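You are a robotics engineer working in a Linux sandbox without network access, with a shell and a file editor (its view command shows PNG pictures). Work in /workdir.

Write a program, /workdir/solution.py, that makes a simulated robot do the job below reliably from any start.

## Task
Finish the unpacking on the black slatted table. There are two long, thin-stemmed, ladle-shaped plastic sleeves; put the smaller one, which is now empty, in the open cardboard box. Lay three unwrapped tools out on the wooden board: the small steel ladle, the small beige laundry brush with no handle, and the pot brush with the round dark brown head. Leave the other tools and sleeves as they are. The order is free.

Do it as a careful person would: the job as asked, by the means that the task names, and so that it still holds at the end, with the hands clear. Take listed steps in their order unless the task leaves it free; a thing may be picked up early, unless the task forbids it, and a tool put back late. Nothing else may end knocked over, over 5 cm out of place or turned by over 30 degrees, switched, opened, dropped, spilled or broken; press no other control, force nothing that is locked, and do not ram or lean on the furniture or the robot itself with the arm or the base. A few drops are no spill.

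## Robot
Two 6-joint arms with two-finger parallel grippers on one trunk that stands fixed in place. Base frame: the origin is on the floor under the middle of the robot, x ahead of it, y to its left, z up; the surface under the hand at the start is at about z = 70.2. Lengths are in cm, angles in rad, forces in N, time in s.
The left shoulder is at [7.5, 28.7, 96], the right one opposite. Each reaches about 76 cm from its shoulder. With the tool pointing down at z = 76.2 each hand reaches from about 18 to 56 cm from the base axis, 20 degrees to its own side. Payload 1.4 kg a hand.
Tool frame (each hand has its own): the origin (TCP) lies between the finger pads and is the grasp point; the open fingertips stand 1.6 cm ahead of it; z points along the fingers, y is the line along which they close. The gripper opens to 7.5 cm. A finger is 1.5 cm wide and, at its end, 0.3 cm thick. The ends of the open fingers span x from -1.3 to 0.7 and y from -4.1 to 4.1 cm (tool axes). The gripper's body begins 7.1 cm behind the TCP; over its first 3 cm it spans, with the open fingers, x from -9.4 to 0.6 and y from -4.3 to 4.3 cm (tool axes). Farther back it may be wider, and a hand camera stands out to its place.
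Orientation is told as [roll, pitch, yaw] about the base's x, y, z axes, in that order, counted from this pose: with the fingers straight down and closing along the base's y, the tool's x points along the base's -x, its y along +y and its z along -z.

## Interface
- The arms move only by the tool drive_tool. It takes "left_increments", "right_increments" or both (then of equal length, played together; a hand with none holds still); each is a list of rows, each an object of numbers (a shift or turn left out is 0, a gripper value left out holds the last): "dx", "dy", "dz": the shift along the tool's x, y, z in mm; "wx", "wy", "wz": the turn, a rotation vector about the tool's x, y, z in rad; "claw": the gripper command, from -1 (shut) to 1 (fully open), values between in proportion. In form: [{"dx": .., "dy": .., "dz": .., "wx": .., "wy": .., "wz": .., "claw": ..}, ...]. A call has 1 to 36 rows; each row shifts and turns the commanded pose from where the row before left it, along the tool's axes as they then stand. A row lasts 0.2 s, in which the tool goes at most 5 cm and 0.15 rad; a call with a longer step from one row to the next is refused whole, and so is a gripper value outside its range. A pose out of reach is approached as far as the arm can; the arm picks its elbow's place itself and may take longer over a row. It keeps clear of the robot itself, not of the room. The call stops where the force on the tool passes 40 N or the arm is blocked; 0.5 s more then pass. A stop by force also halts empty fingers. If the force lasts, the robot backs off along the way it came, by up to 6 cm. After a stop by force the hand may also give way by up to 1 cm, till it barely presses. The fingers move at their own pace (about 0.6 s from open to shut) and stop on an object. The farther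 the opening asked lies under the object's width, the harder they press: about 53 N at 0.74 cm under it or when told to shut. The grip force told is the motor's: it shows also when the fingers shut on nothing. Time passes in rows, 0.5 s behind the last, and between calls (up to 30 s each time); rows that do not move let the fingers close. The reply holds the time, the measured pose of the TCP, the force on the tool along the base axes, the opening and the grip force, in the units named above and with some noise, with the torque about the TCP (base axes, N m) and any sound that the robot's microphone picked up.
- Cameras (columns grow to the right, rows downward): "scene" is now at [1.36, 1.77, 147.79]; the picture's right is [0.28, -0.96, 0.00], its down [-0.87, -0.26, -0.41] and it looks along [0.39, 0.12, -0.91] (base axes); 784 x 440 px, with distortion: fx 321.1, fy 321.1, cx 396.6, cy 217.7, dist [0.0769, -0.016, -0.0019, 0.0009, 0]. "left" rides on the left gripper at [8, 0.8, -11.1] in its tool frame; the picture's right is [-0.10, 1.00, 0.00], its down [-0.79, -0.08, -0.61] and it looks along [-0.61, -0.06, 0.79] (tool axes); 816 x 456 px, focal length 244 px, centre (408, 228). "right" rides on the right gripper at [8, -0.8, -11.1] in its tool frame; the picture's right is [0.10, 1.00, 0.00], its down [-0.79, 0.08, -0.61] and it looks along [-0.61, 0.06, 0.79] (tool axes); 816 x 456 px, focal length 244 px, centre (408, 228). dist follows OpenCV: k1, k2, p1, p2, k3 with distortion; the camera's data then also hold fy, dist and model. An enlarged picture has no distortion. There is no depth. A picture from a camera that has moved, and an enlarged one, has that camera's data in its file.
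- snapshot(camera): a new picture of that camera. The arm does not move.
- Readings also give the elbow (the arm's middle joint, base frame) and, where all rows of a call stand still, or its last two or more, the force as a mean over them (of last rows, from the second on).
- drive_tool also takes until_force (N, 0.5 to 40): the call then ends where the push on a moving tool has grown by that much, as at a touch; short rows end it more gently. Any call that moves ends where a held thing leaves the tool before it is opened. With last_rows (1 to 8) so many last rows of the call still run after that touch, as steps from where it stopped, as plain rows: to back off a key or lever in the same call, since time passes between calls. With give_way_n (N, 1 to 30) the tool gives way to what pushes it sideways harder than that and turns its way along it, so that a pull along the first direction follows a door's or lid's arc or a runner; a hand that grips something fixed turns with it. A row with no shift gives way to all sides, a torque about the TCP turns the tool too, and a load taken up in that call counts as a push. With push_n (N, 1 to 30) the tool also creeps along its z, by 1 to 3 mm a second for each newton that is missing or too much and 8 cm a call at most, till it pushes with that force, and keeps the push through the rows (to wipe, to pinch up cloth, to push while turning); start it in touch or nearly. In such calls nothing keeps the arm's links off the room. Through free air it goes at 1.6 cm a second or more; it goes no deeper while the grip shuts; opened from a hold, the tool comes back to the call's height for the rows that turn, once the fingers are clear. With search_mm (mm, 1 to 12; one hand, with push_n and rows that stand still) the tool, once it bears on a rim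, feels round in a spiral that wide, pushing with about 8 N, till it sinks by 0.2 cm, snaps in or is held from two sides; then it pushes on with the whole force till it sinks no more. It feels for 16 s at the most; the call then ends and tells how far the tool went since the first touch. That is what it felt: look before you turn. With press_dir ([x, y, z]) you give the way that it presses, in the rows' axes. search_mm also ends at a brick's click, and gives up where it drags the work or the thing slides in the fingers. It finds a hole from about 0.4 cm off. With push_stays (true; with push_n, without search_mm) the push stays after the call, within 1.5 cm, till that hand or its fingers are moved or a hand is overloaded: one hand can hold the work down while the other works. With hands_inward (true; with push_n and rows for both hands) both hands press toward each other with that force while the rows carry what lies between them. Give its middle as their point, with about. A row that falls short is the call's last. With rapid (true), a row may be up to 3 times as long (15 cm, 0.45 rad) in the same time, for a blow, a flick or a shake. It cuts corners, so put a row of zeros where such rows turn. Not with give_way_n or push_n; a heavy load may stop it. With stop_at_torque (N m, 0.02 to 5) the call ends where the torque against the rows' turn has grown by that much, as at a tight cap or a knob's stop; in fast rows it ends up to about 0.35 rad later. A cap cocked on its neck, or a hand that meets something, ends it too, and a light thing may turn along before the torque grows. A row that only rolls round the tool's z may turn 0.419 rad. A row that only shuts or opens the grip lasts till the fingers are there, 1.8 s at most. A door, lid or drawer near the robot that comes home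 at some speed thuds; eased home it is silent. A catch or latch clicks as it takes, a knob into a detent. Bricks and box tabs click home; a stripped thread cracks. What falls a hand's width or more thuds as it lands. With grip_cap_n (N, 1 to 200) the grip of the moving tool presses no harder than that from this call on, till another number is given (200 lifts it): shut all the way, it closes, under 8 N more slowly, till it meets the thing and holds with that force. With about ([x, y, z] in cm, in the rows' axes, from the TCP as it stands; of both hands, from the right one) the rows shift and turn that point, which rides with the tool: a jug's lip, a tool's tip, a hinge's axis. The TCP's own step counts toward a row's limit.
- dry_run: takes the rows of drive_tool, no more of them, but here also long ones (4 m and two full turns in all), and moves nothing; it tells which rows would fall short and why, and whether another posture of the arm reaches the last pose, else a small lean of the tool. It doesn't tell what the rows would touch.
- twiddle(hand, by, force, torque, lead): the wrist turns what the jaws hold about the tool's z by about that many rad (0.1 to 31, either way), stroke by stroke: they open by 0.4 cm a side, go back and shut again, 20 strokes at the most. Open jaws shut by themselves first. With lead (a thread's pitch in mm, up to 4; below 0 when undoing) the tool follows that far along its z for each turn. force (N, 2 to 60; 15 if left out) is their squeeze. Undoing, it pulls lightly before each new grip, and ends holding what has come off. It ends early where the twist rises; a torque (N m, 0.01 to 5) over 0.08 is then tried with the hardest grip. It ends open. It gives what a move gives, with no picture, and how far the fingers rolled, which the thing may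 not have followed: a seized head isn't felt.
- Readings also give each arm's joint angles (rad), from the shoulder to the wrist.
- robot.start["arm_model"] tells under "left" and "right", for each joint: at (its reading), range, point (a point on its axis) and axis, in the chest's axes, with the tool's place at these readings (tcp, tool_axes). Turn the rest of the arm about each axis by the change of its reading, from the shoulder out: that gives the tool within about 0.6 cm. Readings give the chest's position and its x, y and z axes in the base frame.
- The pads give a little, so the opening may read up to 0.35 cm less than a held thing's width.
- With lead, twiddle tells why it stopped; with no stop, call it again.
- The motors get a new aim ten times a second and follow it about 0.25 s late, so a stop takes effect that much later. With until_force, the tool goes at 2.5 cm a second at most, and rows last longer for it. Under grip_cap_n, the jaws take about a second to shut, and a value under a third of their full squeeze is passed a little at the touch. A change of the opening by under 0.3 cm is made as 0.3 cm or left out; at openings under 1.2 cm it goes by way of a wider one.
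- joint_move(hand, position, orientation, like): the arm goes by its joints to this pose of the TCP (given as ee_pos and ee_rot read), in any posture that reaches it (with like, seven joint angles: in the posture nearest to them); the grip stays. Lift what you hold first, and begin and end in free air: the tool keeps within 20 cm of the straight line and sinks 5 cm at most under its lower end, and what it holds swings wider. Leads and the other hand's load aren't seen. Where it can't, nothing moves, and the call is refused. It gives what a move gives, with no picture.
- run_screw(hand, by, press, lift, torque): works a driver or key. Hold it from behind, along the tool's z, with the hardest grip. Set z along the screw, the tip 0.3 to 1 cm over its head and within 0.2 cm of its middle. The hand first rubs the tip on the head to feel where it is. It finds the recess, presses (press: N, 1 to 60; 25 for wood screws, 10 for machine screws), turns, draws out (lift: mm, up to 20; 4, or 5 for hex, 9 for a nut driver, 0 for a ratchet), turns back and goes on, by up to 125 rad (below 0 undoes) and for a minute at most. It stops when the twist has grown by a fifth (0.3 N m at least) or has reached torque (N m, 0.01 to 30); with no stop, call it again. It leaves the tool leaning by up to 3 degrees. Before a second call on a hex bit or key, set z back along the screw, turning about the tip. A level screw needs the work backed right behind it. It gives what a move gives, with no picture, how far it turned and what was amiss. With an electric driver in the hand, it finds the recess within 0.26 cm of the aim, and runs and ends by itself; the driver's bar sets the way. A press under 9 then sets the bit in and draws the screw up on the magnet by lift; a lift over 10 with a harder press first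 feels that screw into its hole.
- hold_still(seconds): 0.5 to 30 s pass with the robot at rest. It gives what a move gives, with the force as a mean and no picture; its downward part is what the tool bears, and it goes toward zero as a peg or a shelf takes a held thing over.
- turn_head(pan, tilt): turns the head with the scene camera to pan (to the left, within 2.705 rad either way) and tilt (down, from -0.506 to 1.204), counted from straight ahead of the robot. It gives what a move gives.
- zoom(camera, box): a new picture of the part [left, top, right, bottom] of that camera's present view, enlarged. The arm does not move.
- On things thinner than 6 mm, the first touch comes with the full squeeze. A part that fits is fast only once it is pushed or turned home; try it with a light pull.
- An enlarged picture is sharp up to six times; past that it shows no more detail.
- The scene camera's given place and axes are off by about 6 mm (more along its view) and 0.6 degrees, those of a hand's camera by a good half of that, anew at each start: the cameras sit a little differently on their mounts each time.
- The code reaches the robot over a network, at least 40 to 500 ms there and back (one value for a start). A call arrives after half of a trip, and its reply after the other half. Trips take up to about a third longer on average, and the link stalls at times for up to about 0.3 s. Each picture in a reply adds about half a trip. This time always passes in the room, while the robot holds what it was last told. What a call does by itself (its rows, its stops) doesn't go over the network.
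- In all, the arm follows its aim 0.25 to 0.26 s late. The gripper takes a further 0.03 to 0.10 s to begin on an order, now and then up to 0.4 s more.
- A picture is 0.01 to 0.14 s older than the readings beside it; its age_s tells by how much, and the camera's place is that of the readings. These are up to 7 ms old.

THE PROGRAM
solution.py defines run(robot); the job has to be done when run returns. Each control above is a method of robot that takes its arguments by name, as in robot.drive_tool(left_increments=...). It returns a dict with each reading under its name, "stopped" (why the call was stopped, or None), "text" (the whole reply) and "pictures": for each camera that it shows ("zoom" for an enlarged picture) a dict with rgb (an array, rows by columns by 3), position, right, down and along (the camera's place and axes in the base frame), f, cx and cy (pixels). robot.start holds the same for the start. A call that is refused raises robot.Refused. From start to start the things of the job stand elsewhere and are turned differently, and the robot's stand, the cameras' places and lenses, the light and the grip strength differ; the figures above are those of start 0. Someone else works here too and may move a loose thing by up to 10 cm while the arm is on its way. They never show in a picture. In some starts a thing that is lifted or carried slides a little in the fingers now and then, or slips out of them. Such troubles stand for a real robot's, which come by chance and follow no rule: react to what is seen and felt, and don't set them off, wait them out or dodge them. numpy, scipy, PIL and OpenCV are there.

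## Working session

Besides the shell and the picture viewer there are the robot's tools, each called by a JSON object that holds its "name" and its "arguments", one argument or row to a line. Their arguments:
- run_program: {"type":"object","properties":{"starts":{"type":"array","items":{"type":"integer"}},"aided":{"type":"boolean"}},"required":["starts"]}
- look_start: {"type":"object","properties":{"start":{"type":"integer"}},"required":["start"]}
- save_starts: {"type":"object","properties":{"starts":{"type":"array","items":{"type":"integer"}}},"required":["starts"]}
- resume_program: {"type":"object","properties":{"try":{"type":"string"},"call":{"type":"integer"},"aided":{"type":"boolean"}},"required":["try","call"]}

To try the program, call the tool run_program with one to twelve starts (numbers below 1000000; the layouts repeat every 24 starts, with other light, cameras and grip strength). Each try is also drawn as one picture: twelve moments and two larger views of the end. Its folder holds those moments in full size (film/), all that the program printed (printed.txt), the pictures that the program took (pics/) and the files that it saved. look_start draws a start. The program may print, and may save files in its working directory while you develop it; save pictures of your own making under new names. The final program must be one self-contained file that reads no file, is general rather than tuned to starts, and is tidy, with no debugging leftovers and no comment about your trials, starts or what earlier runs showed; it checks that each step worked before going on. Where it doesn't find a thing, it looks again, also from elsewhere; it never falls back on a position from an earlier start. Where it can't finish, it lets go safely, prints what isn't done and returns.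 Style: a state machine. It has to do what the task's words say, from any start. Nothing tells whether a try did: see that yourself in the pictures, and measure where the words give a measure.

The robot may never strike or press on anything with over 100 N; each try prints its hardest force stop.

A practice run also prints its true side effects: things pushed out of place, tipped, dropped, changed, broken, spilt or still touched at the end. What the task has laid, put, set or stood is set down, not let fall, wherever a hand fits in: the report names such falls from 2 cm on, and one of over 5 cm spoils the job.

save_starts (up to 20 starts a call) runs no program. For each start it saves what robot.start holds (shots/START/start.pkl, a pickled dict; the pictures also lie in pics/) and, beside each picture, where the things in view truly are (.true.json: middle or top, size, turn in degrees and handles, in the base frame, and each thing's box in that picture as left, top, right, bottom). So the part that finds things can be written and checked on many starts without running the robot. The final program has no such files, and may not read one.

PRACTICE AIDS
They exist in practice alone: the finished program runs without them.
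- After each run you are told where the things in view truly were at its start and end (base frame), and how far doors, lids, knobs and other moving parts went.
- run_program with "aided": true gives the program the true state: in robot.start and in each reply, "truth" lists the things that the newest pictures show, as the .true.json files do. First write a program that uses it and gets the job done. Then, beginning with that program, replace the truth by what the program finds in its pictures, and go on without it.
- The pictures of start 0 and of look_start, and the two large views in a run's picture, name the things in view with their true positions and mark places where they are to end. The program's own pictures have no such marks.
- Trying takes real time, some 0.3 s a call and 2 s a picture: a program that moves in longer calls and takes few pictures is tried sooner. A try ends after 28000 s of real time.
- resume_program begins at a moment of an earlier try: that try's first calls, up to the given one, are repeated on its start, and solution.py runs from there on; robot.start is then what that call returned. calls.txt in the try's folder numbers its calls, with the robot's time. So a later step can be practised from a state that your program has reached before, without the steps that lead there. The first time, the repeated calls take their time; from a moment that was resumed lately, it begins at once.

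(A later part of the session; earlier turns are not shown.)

View /workdir/pics/sheet0.png

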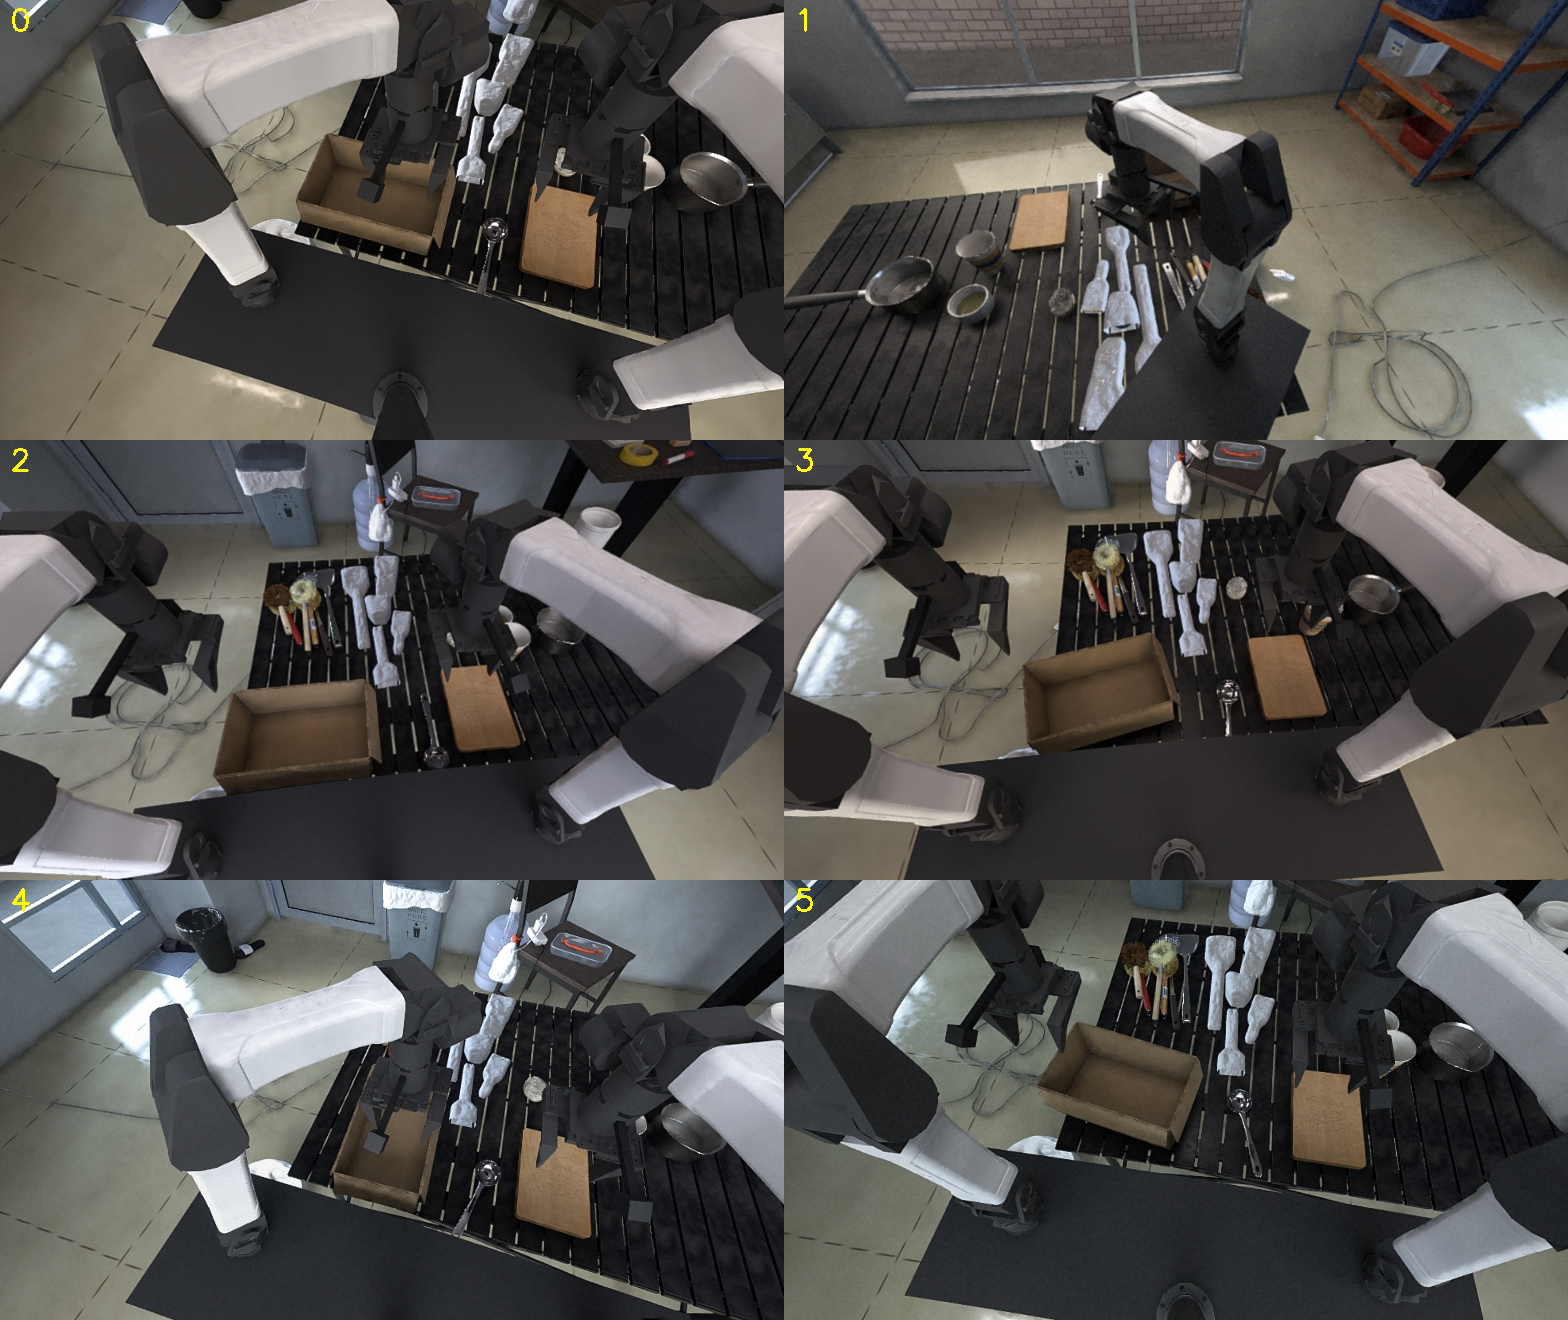

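View /workdir/pics/sheet1.png

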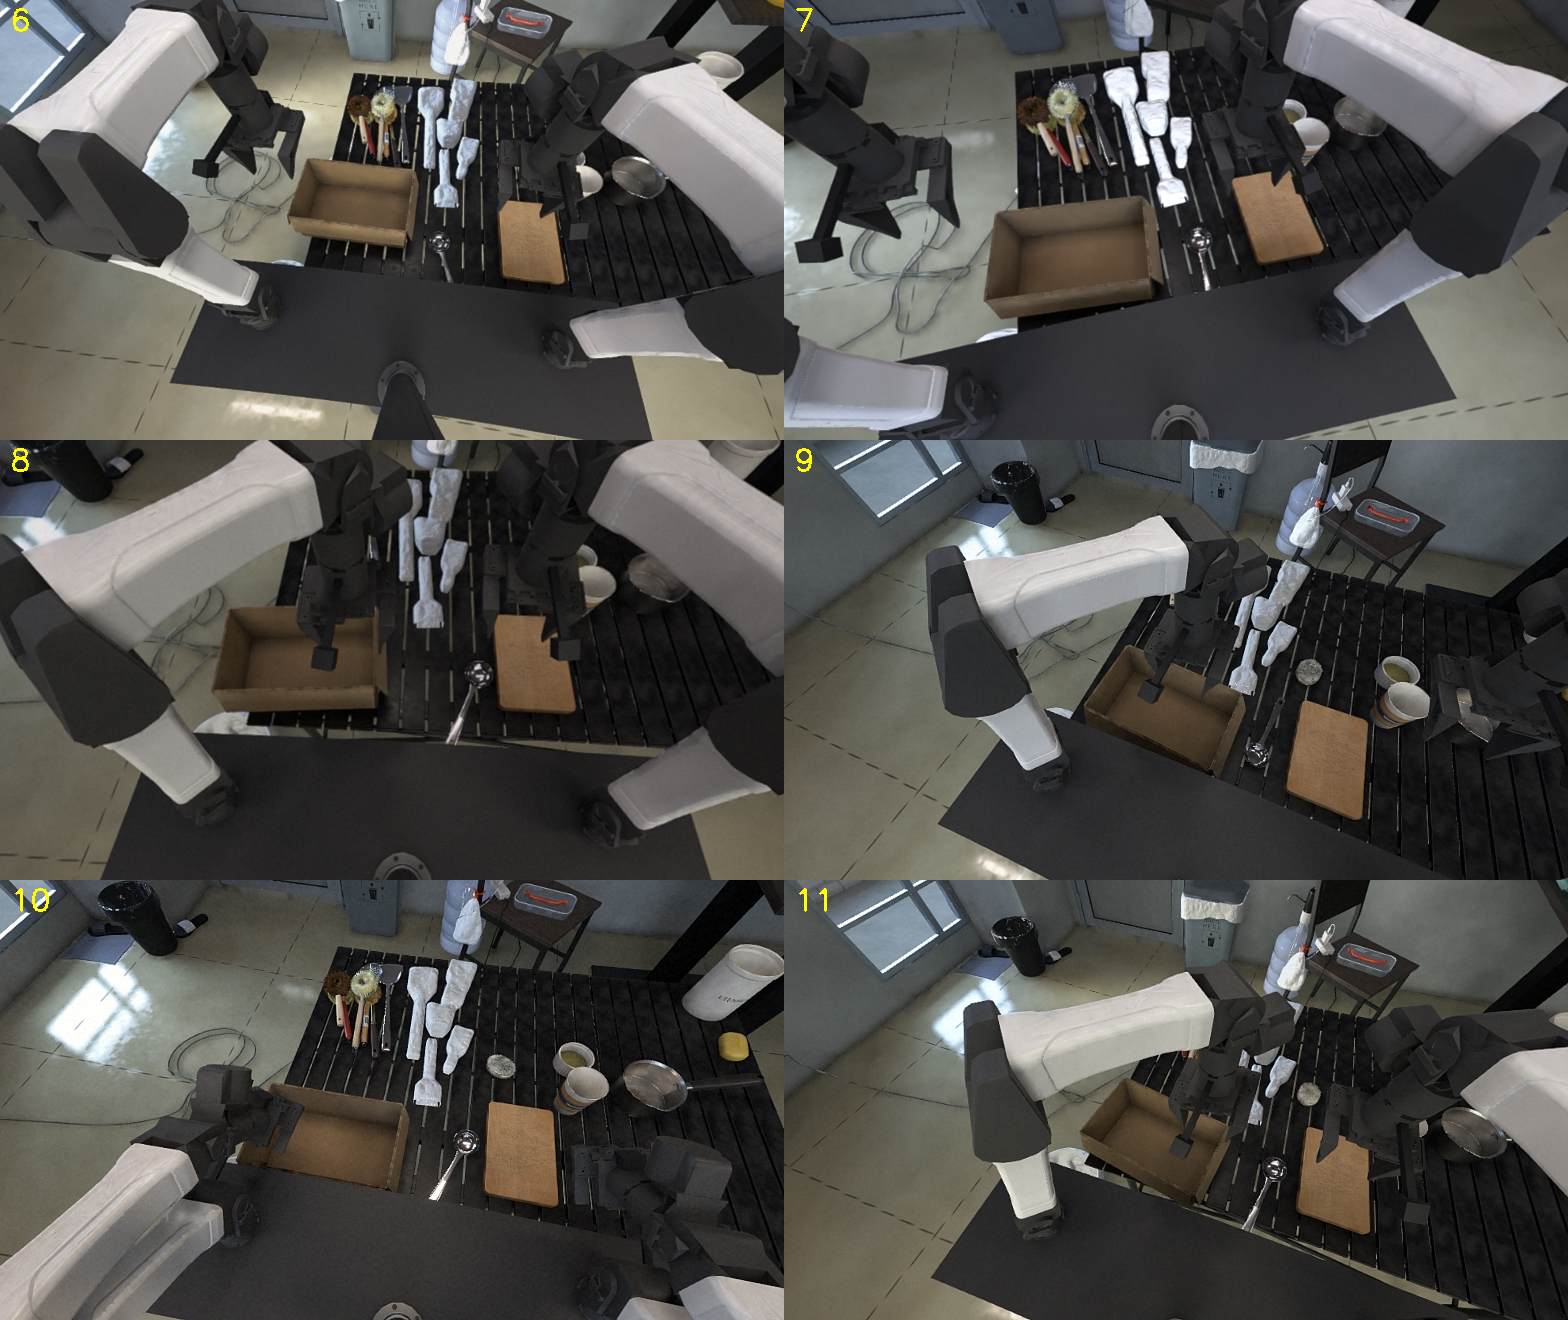

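View /workdir/pics/sheet2.png

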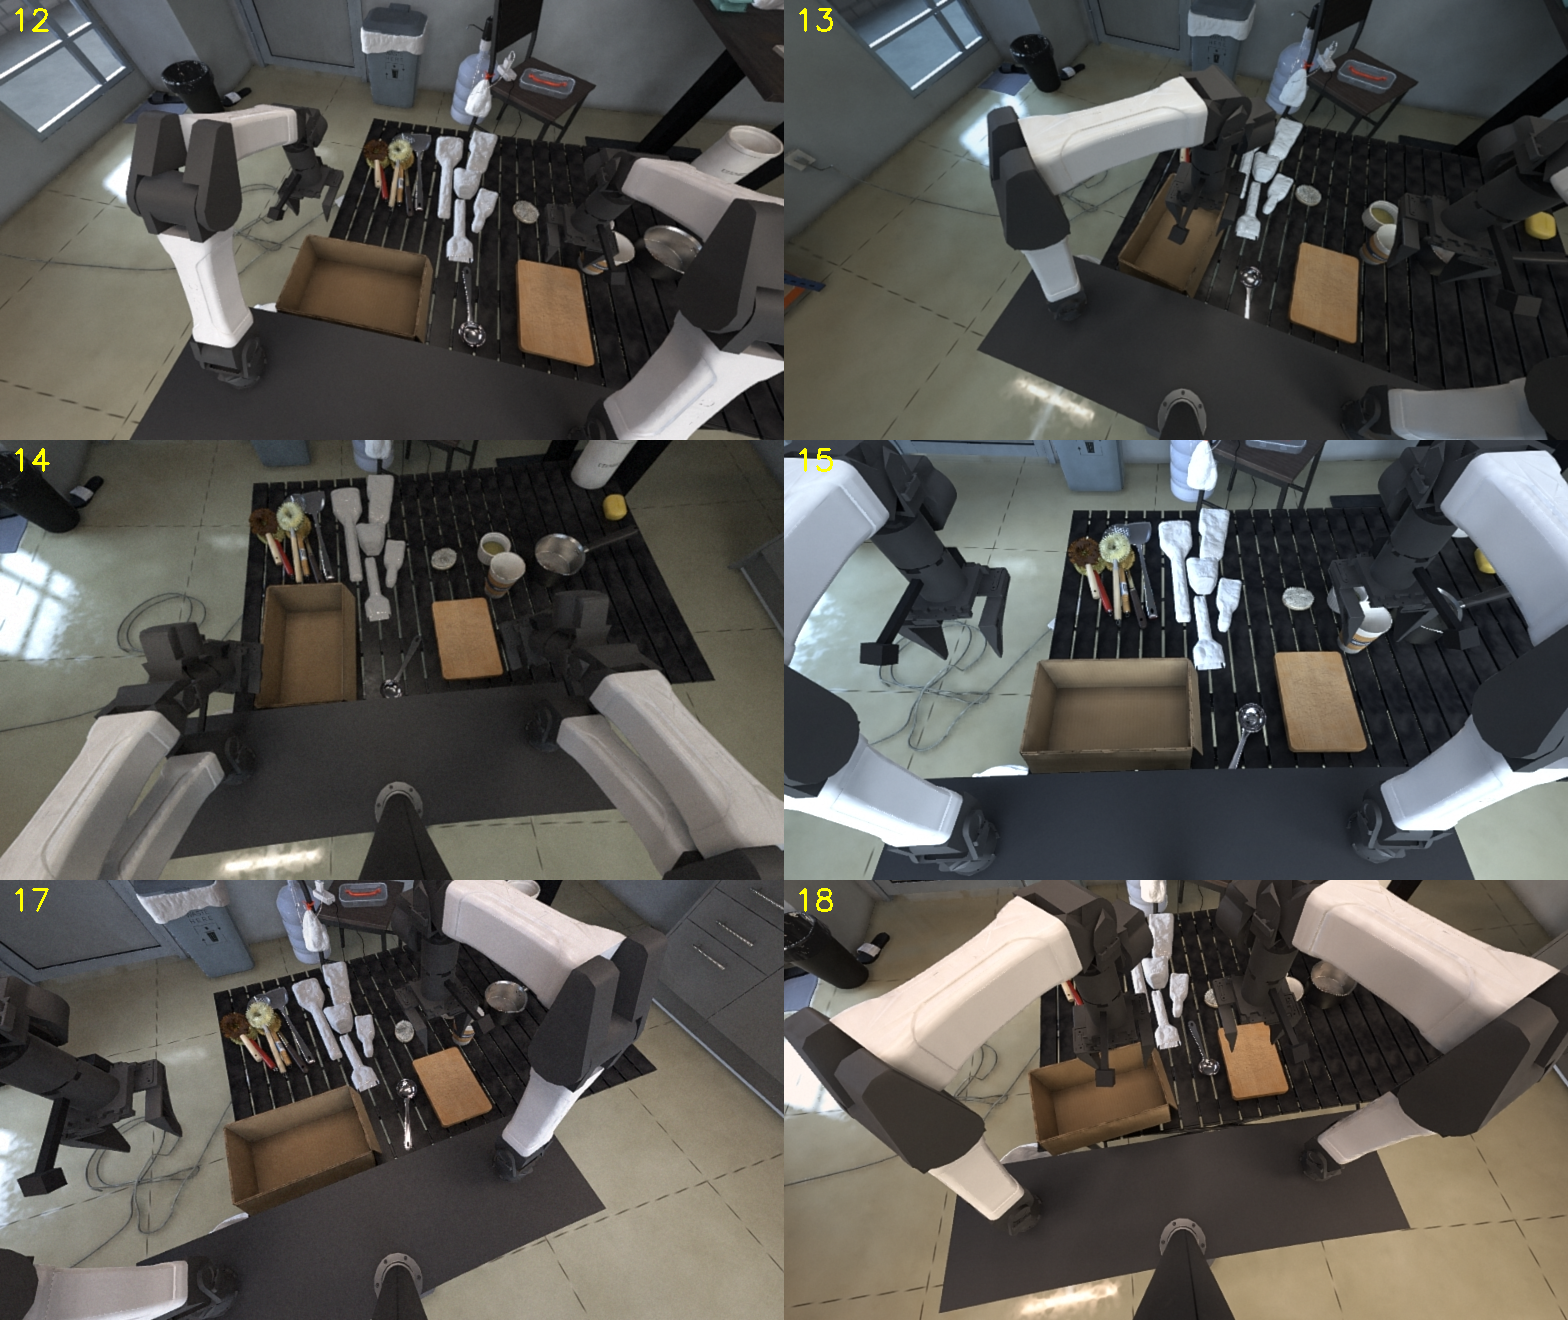

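```bash
cd /workdir; cat > solution.py <<'E'
import numpy as np, pickle, time
def run(robot):
    print([a for a in dir(robot) if not a.startswith('_')])
    def show(tag,r):
        print('##',tag,list(r['pictures'].keys()) if 'pictures' in r else None, r.get('stopped'))
        print(r['text'])
    r=robot.joint_move(hand='left',position=[20,50,100],orientation=[0,0,0.9]); show('jm',r)
    r=robot.joint_move(hand='right',position=[20,-50,100],orientation=[0,0,-0.9]); show('jm',r)
    r=robot.turn_head(pan=0.0,tilt=0.95); show('head',r)
    r=robot.snapshot(camera='scene'); show('snap',r)
    p=r['pictures']['scene']
    def px(P):
        d=np.array(P)-p['position']; z=d@p['along']
        return p['cx']+p['f']*(d@p['right'])/z, p['cy']+p['f']*(d@p['down'])/z
    for P,w in (([75,21,72],65),([62,-3,71],90),([61,-27.5,71],40),([28.4,-12.7,71],100),([50,0,70],250)):
        u,v=px(P)
        r=robot.zoom(camera='scene',box=[int(u-w),int(v-w*.56),int(u+w),int(v+w*.56)]); show('zoom',r)
        z=r['pictures']['zoom']; print({k:(v if k!='rgb' else v.shape) for k,v in z.items()})
    print(r.get('truth'))
    r=robot.drive_tool(left_increments=[{'dz':10}]*3); show('drive',r)
    r=robot.drive_tool(left_increments=[{'dz':0}]*3); show('drive',r)
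    r=robot.drive_tool(left_increments=[{'dz':0}]*3); show('drive',r)
    r=robot.dry_run(left_increments=[{'dz':500}]); show('dry',r)
    r=robot.hold_still(seconds=0.5); show('hold',r)
E
```

```text
(no output)
```

{"name": "run_program", "arguments": {
  "starts": [0],
  "aided": true
}}

```text
start 0: the program ran to its end; ended at 11 s after 14 calls; force stops 0; side effects: none; picture: runs/004_start0/film.png
truly, at the start (base frame, cm): sauce ladle sleeve middle [59.9, -3.5, 70.9]; dispatch carton middle [34.7, 16.8, 76.7], turned -90.0 degrees; sauce ladle middle [28.4, -12.7, 70.6], turned -1.0 degrees; wooden board middle [40.0, -28.0, 71.3], turned 0.0 degrees; laundry brush middle [61.0, -27.5, 71.4], turned -155.0 degrees; coir pot brush middle [77.7, 27.1, 74.6], turned 16.0 degrees; paper cup middle [55.5, -40.0, 75.8], turned -90.0 degrees
truly, at the end (base frame, cm): sauce ladle sleeve middle [59.9, -3.5, 70.9]; dispatch carton middle [34.7, 16.8, 76.7], turned -90.0 degrees; sauce ladle middle [28.4, -12.7, 70.6], turned -1.0 degrees; wooden board middle [40.0, -28.0, 71.3], turned 0.0 degrees; laundry brush middle [61.0, -27.5, 71.4], turned -155.0 degrees; coir pot brush middle [77.7, 27.1, 74.6], turned 16.0 degrees; paper cup middle [55.5, -40.0, 75.8], turned -90.0 degrees
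-0.01, 0.04, 0.03]
left_opening: 7.5
left_finger_force: 0.1
left_joint angles: [-0.951, 0.068, 0.0, 1.796, 1.281, 1.576, -0.049]
left_elbow: [8.19, 33.09, 122.29]
right_ee_pos: [20.11, -50.14, 99.87]
right_ee_rot: [-0.004, 0.004, -0.901]
right_force: [1.8, -2.6, 1.6]
right_mean force: [1.87, -1.55, 0.95]
right_moment: [-0.02, 0.02, -0.03]
right_opening: 7.5
right_finger_force: 0.1
right_joint angles: [-0.949, 0.072, 0.0, 1.677, 1.396, 1.574, -0.047]
right_elbow: [8.29, -33.2, 122.29]
left joints allow a turn about the tool's z of: [2.094, -2.269]
chest position: [-0.02, 0.01, 96.01]
chest axes: [[1.0, 0.0, 0.0], [0.0, 1.0, 0.0], [0.0, 0.0, 1.0]]
head pan, tilt: [0.0, 0.949]
## drive [] None
time: 9.5
left_ee_pos: [19.99, 50.09, 96.98]
left_ee_rot: [0.005, 0.004, 0.902]
left_force: [1.1, 2.0, 0.6]
left_mean force: [1.89, 1.95, 1.16]
left_moment: [0.02, 0.04, 0.03]
left_opening: 7.5
left_finger_force: 0.0
left_joint angles: [-0.951, 0.068, 0.0, 1.796, 1.281, 1.576, -0.049]
left_elbow: [8.19, 33.09, 122.29]
right_ee_pos: [20.11, -50.14, 99.87]
right_ee_rot: [-0.004, 0.004, -0.901]
right_force: [1.9, -1.1, 0.0]
right_mean force: [2.01, -1.5, 0.73]
right_moment: [-0.03, 0.01, 0.0]
right_opening: 7.5
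right_finger_force: 0.1
right_joint angles: [-0.949, 0.072, 0.0, 1.677, 1.396, 1.574, -0.047]
right_elbow: [8.31, -33.1, 122.3]
left joints allow a turn about the tool's z of: [2.094, -2.269]
chest position: [-0.02, 0.01, 96.01]
chest axes: [[1.0, 0.0, 0.0], [0.0, 1.0, 0.0], [0.0, 0.0, 1.0]]
head pan, tilt: [0.0, 0.949]
## dry [] None
left hand would fall short: row 1 (row 1: the arm would meet the robot's body; short by 28.6 cm and 0.0 rad; another posture of the arm reaches the last pose)
## hold [] None
time: 10.7
left_ee_pos: [19.99, 50.09, 96.98]
left_ee_rot: [0.005, 0.005, 0.902]
left_force: [2.6, 2.2, 0.6]
left_mean force: [1.74, 1.84, 1.01]
left_moment: [0.01, 0.07, 0.0]
left_opening: 7.5
left_finger_force: 0.1
left_joint angles: [-0.951, 0.068, 0.0, 1.796, 1.281, 1.576, -0.049]
left_elbow: [8.19, 33.09, 122.29]
right_ee_pos: [20.11, -50.14, 99.87]
right_ee_rot: [-0.003, 0.003, -0.902]
right_force: [1.7, -2.1, 0.8]
right_mean force: [1.96, -1.4, 0.94]
right_moment: [-0.01, 0.02, -0.03]
right_opening: 7.5
right_finger_force: 0.1
right_joint angles: [-0.949, 0.072, 0.0, 1.677, 1.396, 1.574, -0.047]
right_elbow: [8.31, -33.1, 122.3]
chest position: [-0.02, 0.01, 96.01]
chest axes: [[1.0, 0.0, 0.0], [0.0, 1.0, 0.0], [0.0, 0.0, 1.0]]
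head pan, tilt: [0.0, 0.949]
```

```bash
cd /workdir; ls -R runs/004_start0; cat runs/004_start0/calls.txt; grep -v -E '^(right|left|chest)' runs/004_start0/printed.txt | cut -c1-2500
```

```text
runs/004_start0:
calls.txt
film
film.png
pics
printed.txt
solution.py

runs/004_start0/film:
00_0s.png
01_0s.png
02_5s.png
03_5s.png
04_5s.png
05_5s.png
06_11s.png
07_11s.png
08_11s.png
09_11s.png
10_11s.png
11_11s.png

runs/004_start0/pics:
000_left.json
000_left.png
000_right.json
000_right.png
000_scene.json
000_scene.png
004_scene.json
004_scene.png
005_zoom.json
005_zoom.png
006_zoom.json
006_zoom.png
007_zoom.json
007_zoom.png
008_zoom.json
008_zoom.png
009_zoom.json
009_zoom.png
1 1.9 s joint_move
2 3.6 s joint_move
3 5.0 s turn_head
4 5.1 s snapshot
5 5.2 s zoom
6 5.4 s zoom
7 5.5 s zoom
8 5.7 s zoom
9 5.8 s zoom
10 7.1 s drive_tool
11 8.3 s drive_tool
12 9.5 s drive_tool
13 9.6 s dry_run
14 10.7 s hold_still
['Refused', 'start']
## jm [] None
time: 1.9
head pan, tilt: [0.29, 1.148]
## jm [] None
time: 3.6
head pan, tilt: [0.29, 1.148]
## head [] None
time: 5.0
head pan, tilt: [0.0, 0.949]
## snap ['scene'] None
taken
## zoom ['zoom'] None
6.10 times; it has an f, cx and cy of its own
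{'position': array([ 3.0100e+00, -1.0000e-02,  1.4916e+02]), 'right': array([-7.e-04, -1.e+00,  0.e+00]), 'down': array([-8.136e-01,  5.000e-04, -5.815e-01]), 'along': array([ 5.815e-01, -4.000e-04, -8.136e-01]), 'f': 1957.9, 'cx': 787.7, 'cy': 477.0, 'age_s': 0.031, 'rgb': (443, 784, 3)}
## zoom ['zoom'] None
4.38 times; it has an f, cx and cy of its own
{'position': array([ 3.0100e+00, -1.0000e-02,  1.4916e+02]), 'right': array([-7.e-04, -1.e+00,  0.e+00]), 'down': array([-8.136e-01,  6.000e-04, -5.815e-01]), 'along': array([ 5.815e-01, -4.000e-04, -8.136e-01]), 'f': 1407.3, 'cx': 351.8, 'cy': 261.5, 'age_s': 0.025, 'rgb': (443, 784, 3)}
## zoom ['zoom'] None
9.90 times; it has an f, cx and cy of its own
{'position': array([ 3.0100e+00, -1.0000e-02,  1.4916e+02]), 'right': array([-7.e-04, -1.e+00,  0.e+00]), 'down': array([-8.136e-01,  6.000e-04, -5.815e-01]), 'along': array([ 5.815e-01, -4.000e-04, -8.136e-01]), 'f': 3178.3, 'cx': -493.7, 'cy': 282.5, 'age_s': 0.019, 'rgb': (443, 784, 3)}
## zoom ['zoom'] None
3.97 times; it has an f, cx and cy of its own
{'position': array([ 3.0100e+00, -1.0000e-02,  1.4916e+02]), 'right': array([-7.e-04, -1.e+00,  0.e+00]), 'down': array([-8.136e-01,  6.000e-04, -5.815e-01]), 'along': array([ 5.815e-01, -4.000e-04, -8.136e-01]), 'f': 1276.2, 'cx': 192.7, 'cy': -175.0, 'age_s': 0.027, 'rgb': (443, 784, 3)}
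## zoom ['zoom'] None
1.61 times; it has an f, cx and cy of its own
{'position': array([ 3.0100e+00, -1.0000e-02,  1.4916e+02]), 'right': array([-7.e-04, -1.e+00,  0.e+00]), 'down': array([-8.136e-01,  6.000e-04, -5.815e-01]), 'along': array([ 5.815e-01, -4.000e-04, -8.136e-01]), 'f': 515.8, 'cx': 393.5, 'cy': 179.0, 'age_s': 0.021, 'rgb': (443, 784, 3)}
[{'name': 'sauce ladle sleeve', 'centre': [59.9, -3.5, 70.9], 'corners': [[71.5, -3.9, 70.3], [71.4, -1.6, 70.3], [48.5, -0.6, 71.3], [49.0, -7.7, 70.2]], 'top_z': 73.5}, {'name': 'dispatch carton', 'centre': [34.7, 16.8, 76.7], 'size': [34.8, 22.7, 13.0], 'yaw': -90.0, 'tilt': 0, 'foot_top_z': [70.2, 83.2]}, {'name': 'sauce ladle', 'centre': [28.4, -12.7, 70.6], 'size': [21.7, 5.9, 4.2], 'yaw': -1.0, 'tilt': 15, 'foot_top_z': [65.7, 75.4]}, {'name': 'wooden board', 'centre': [40.0, -28.0, 71.3], 'size': [24.0, 16.0, 2.2], 'yaw': 0.0, 'tilt': 0, 'foot_top_z': [70.2, 72.4]}, {'name': 'laundry brush', 'centre': [61.0, -27.5, 71.4], 'size': [8.0, 6.4, 2.4], 'yaw': -155.0, 'tilt': 0, 'foot_top_z': [70.2, 72.6]}, {'name': 'coir pot brush', 'centre': [77.7, 27.1, 74.6], 'size': [17.5, 8.0, 3.3], 'yaw': 16.0, 'tilt': 17, 'foot_top_z': [70.4, 78.8]}, {'name': 'paper cup', 'centre': [55.5, -40.0, 75.8], 'size': [9.0, 8.8, 11.2], 'yaw': -90.0, 'tilt': 0, 'foot_top_z': [70.2, 81.4]}]
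## drive [] None
time: 7.1
head pan, tilt: [0.0, 0.949]
## drive [] None
time: 8.3
head pan, tilt: [0.0, 0.949]
## drive [] None
time: 9.5
head pan, tilt: [0.0, 0.949]
## dry [] None
## hold [] None
time: 10.7
head pan, tilt: [0.0, 0.949]
```

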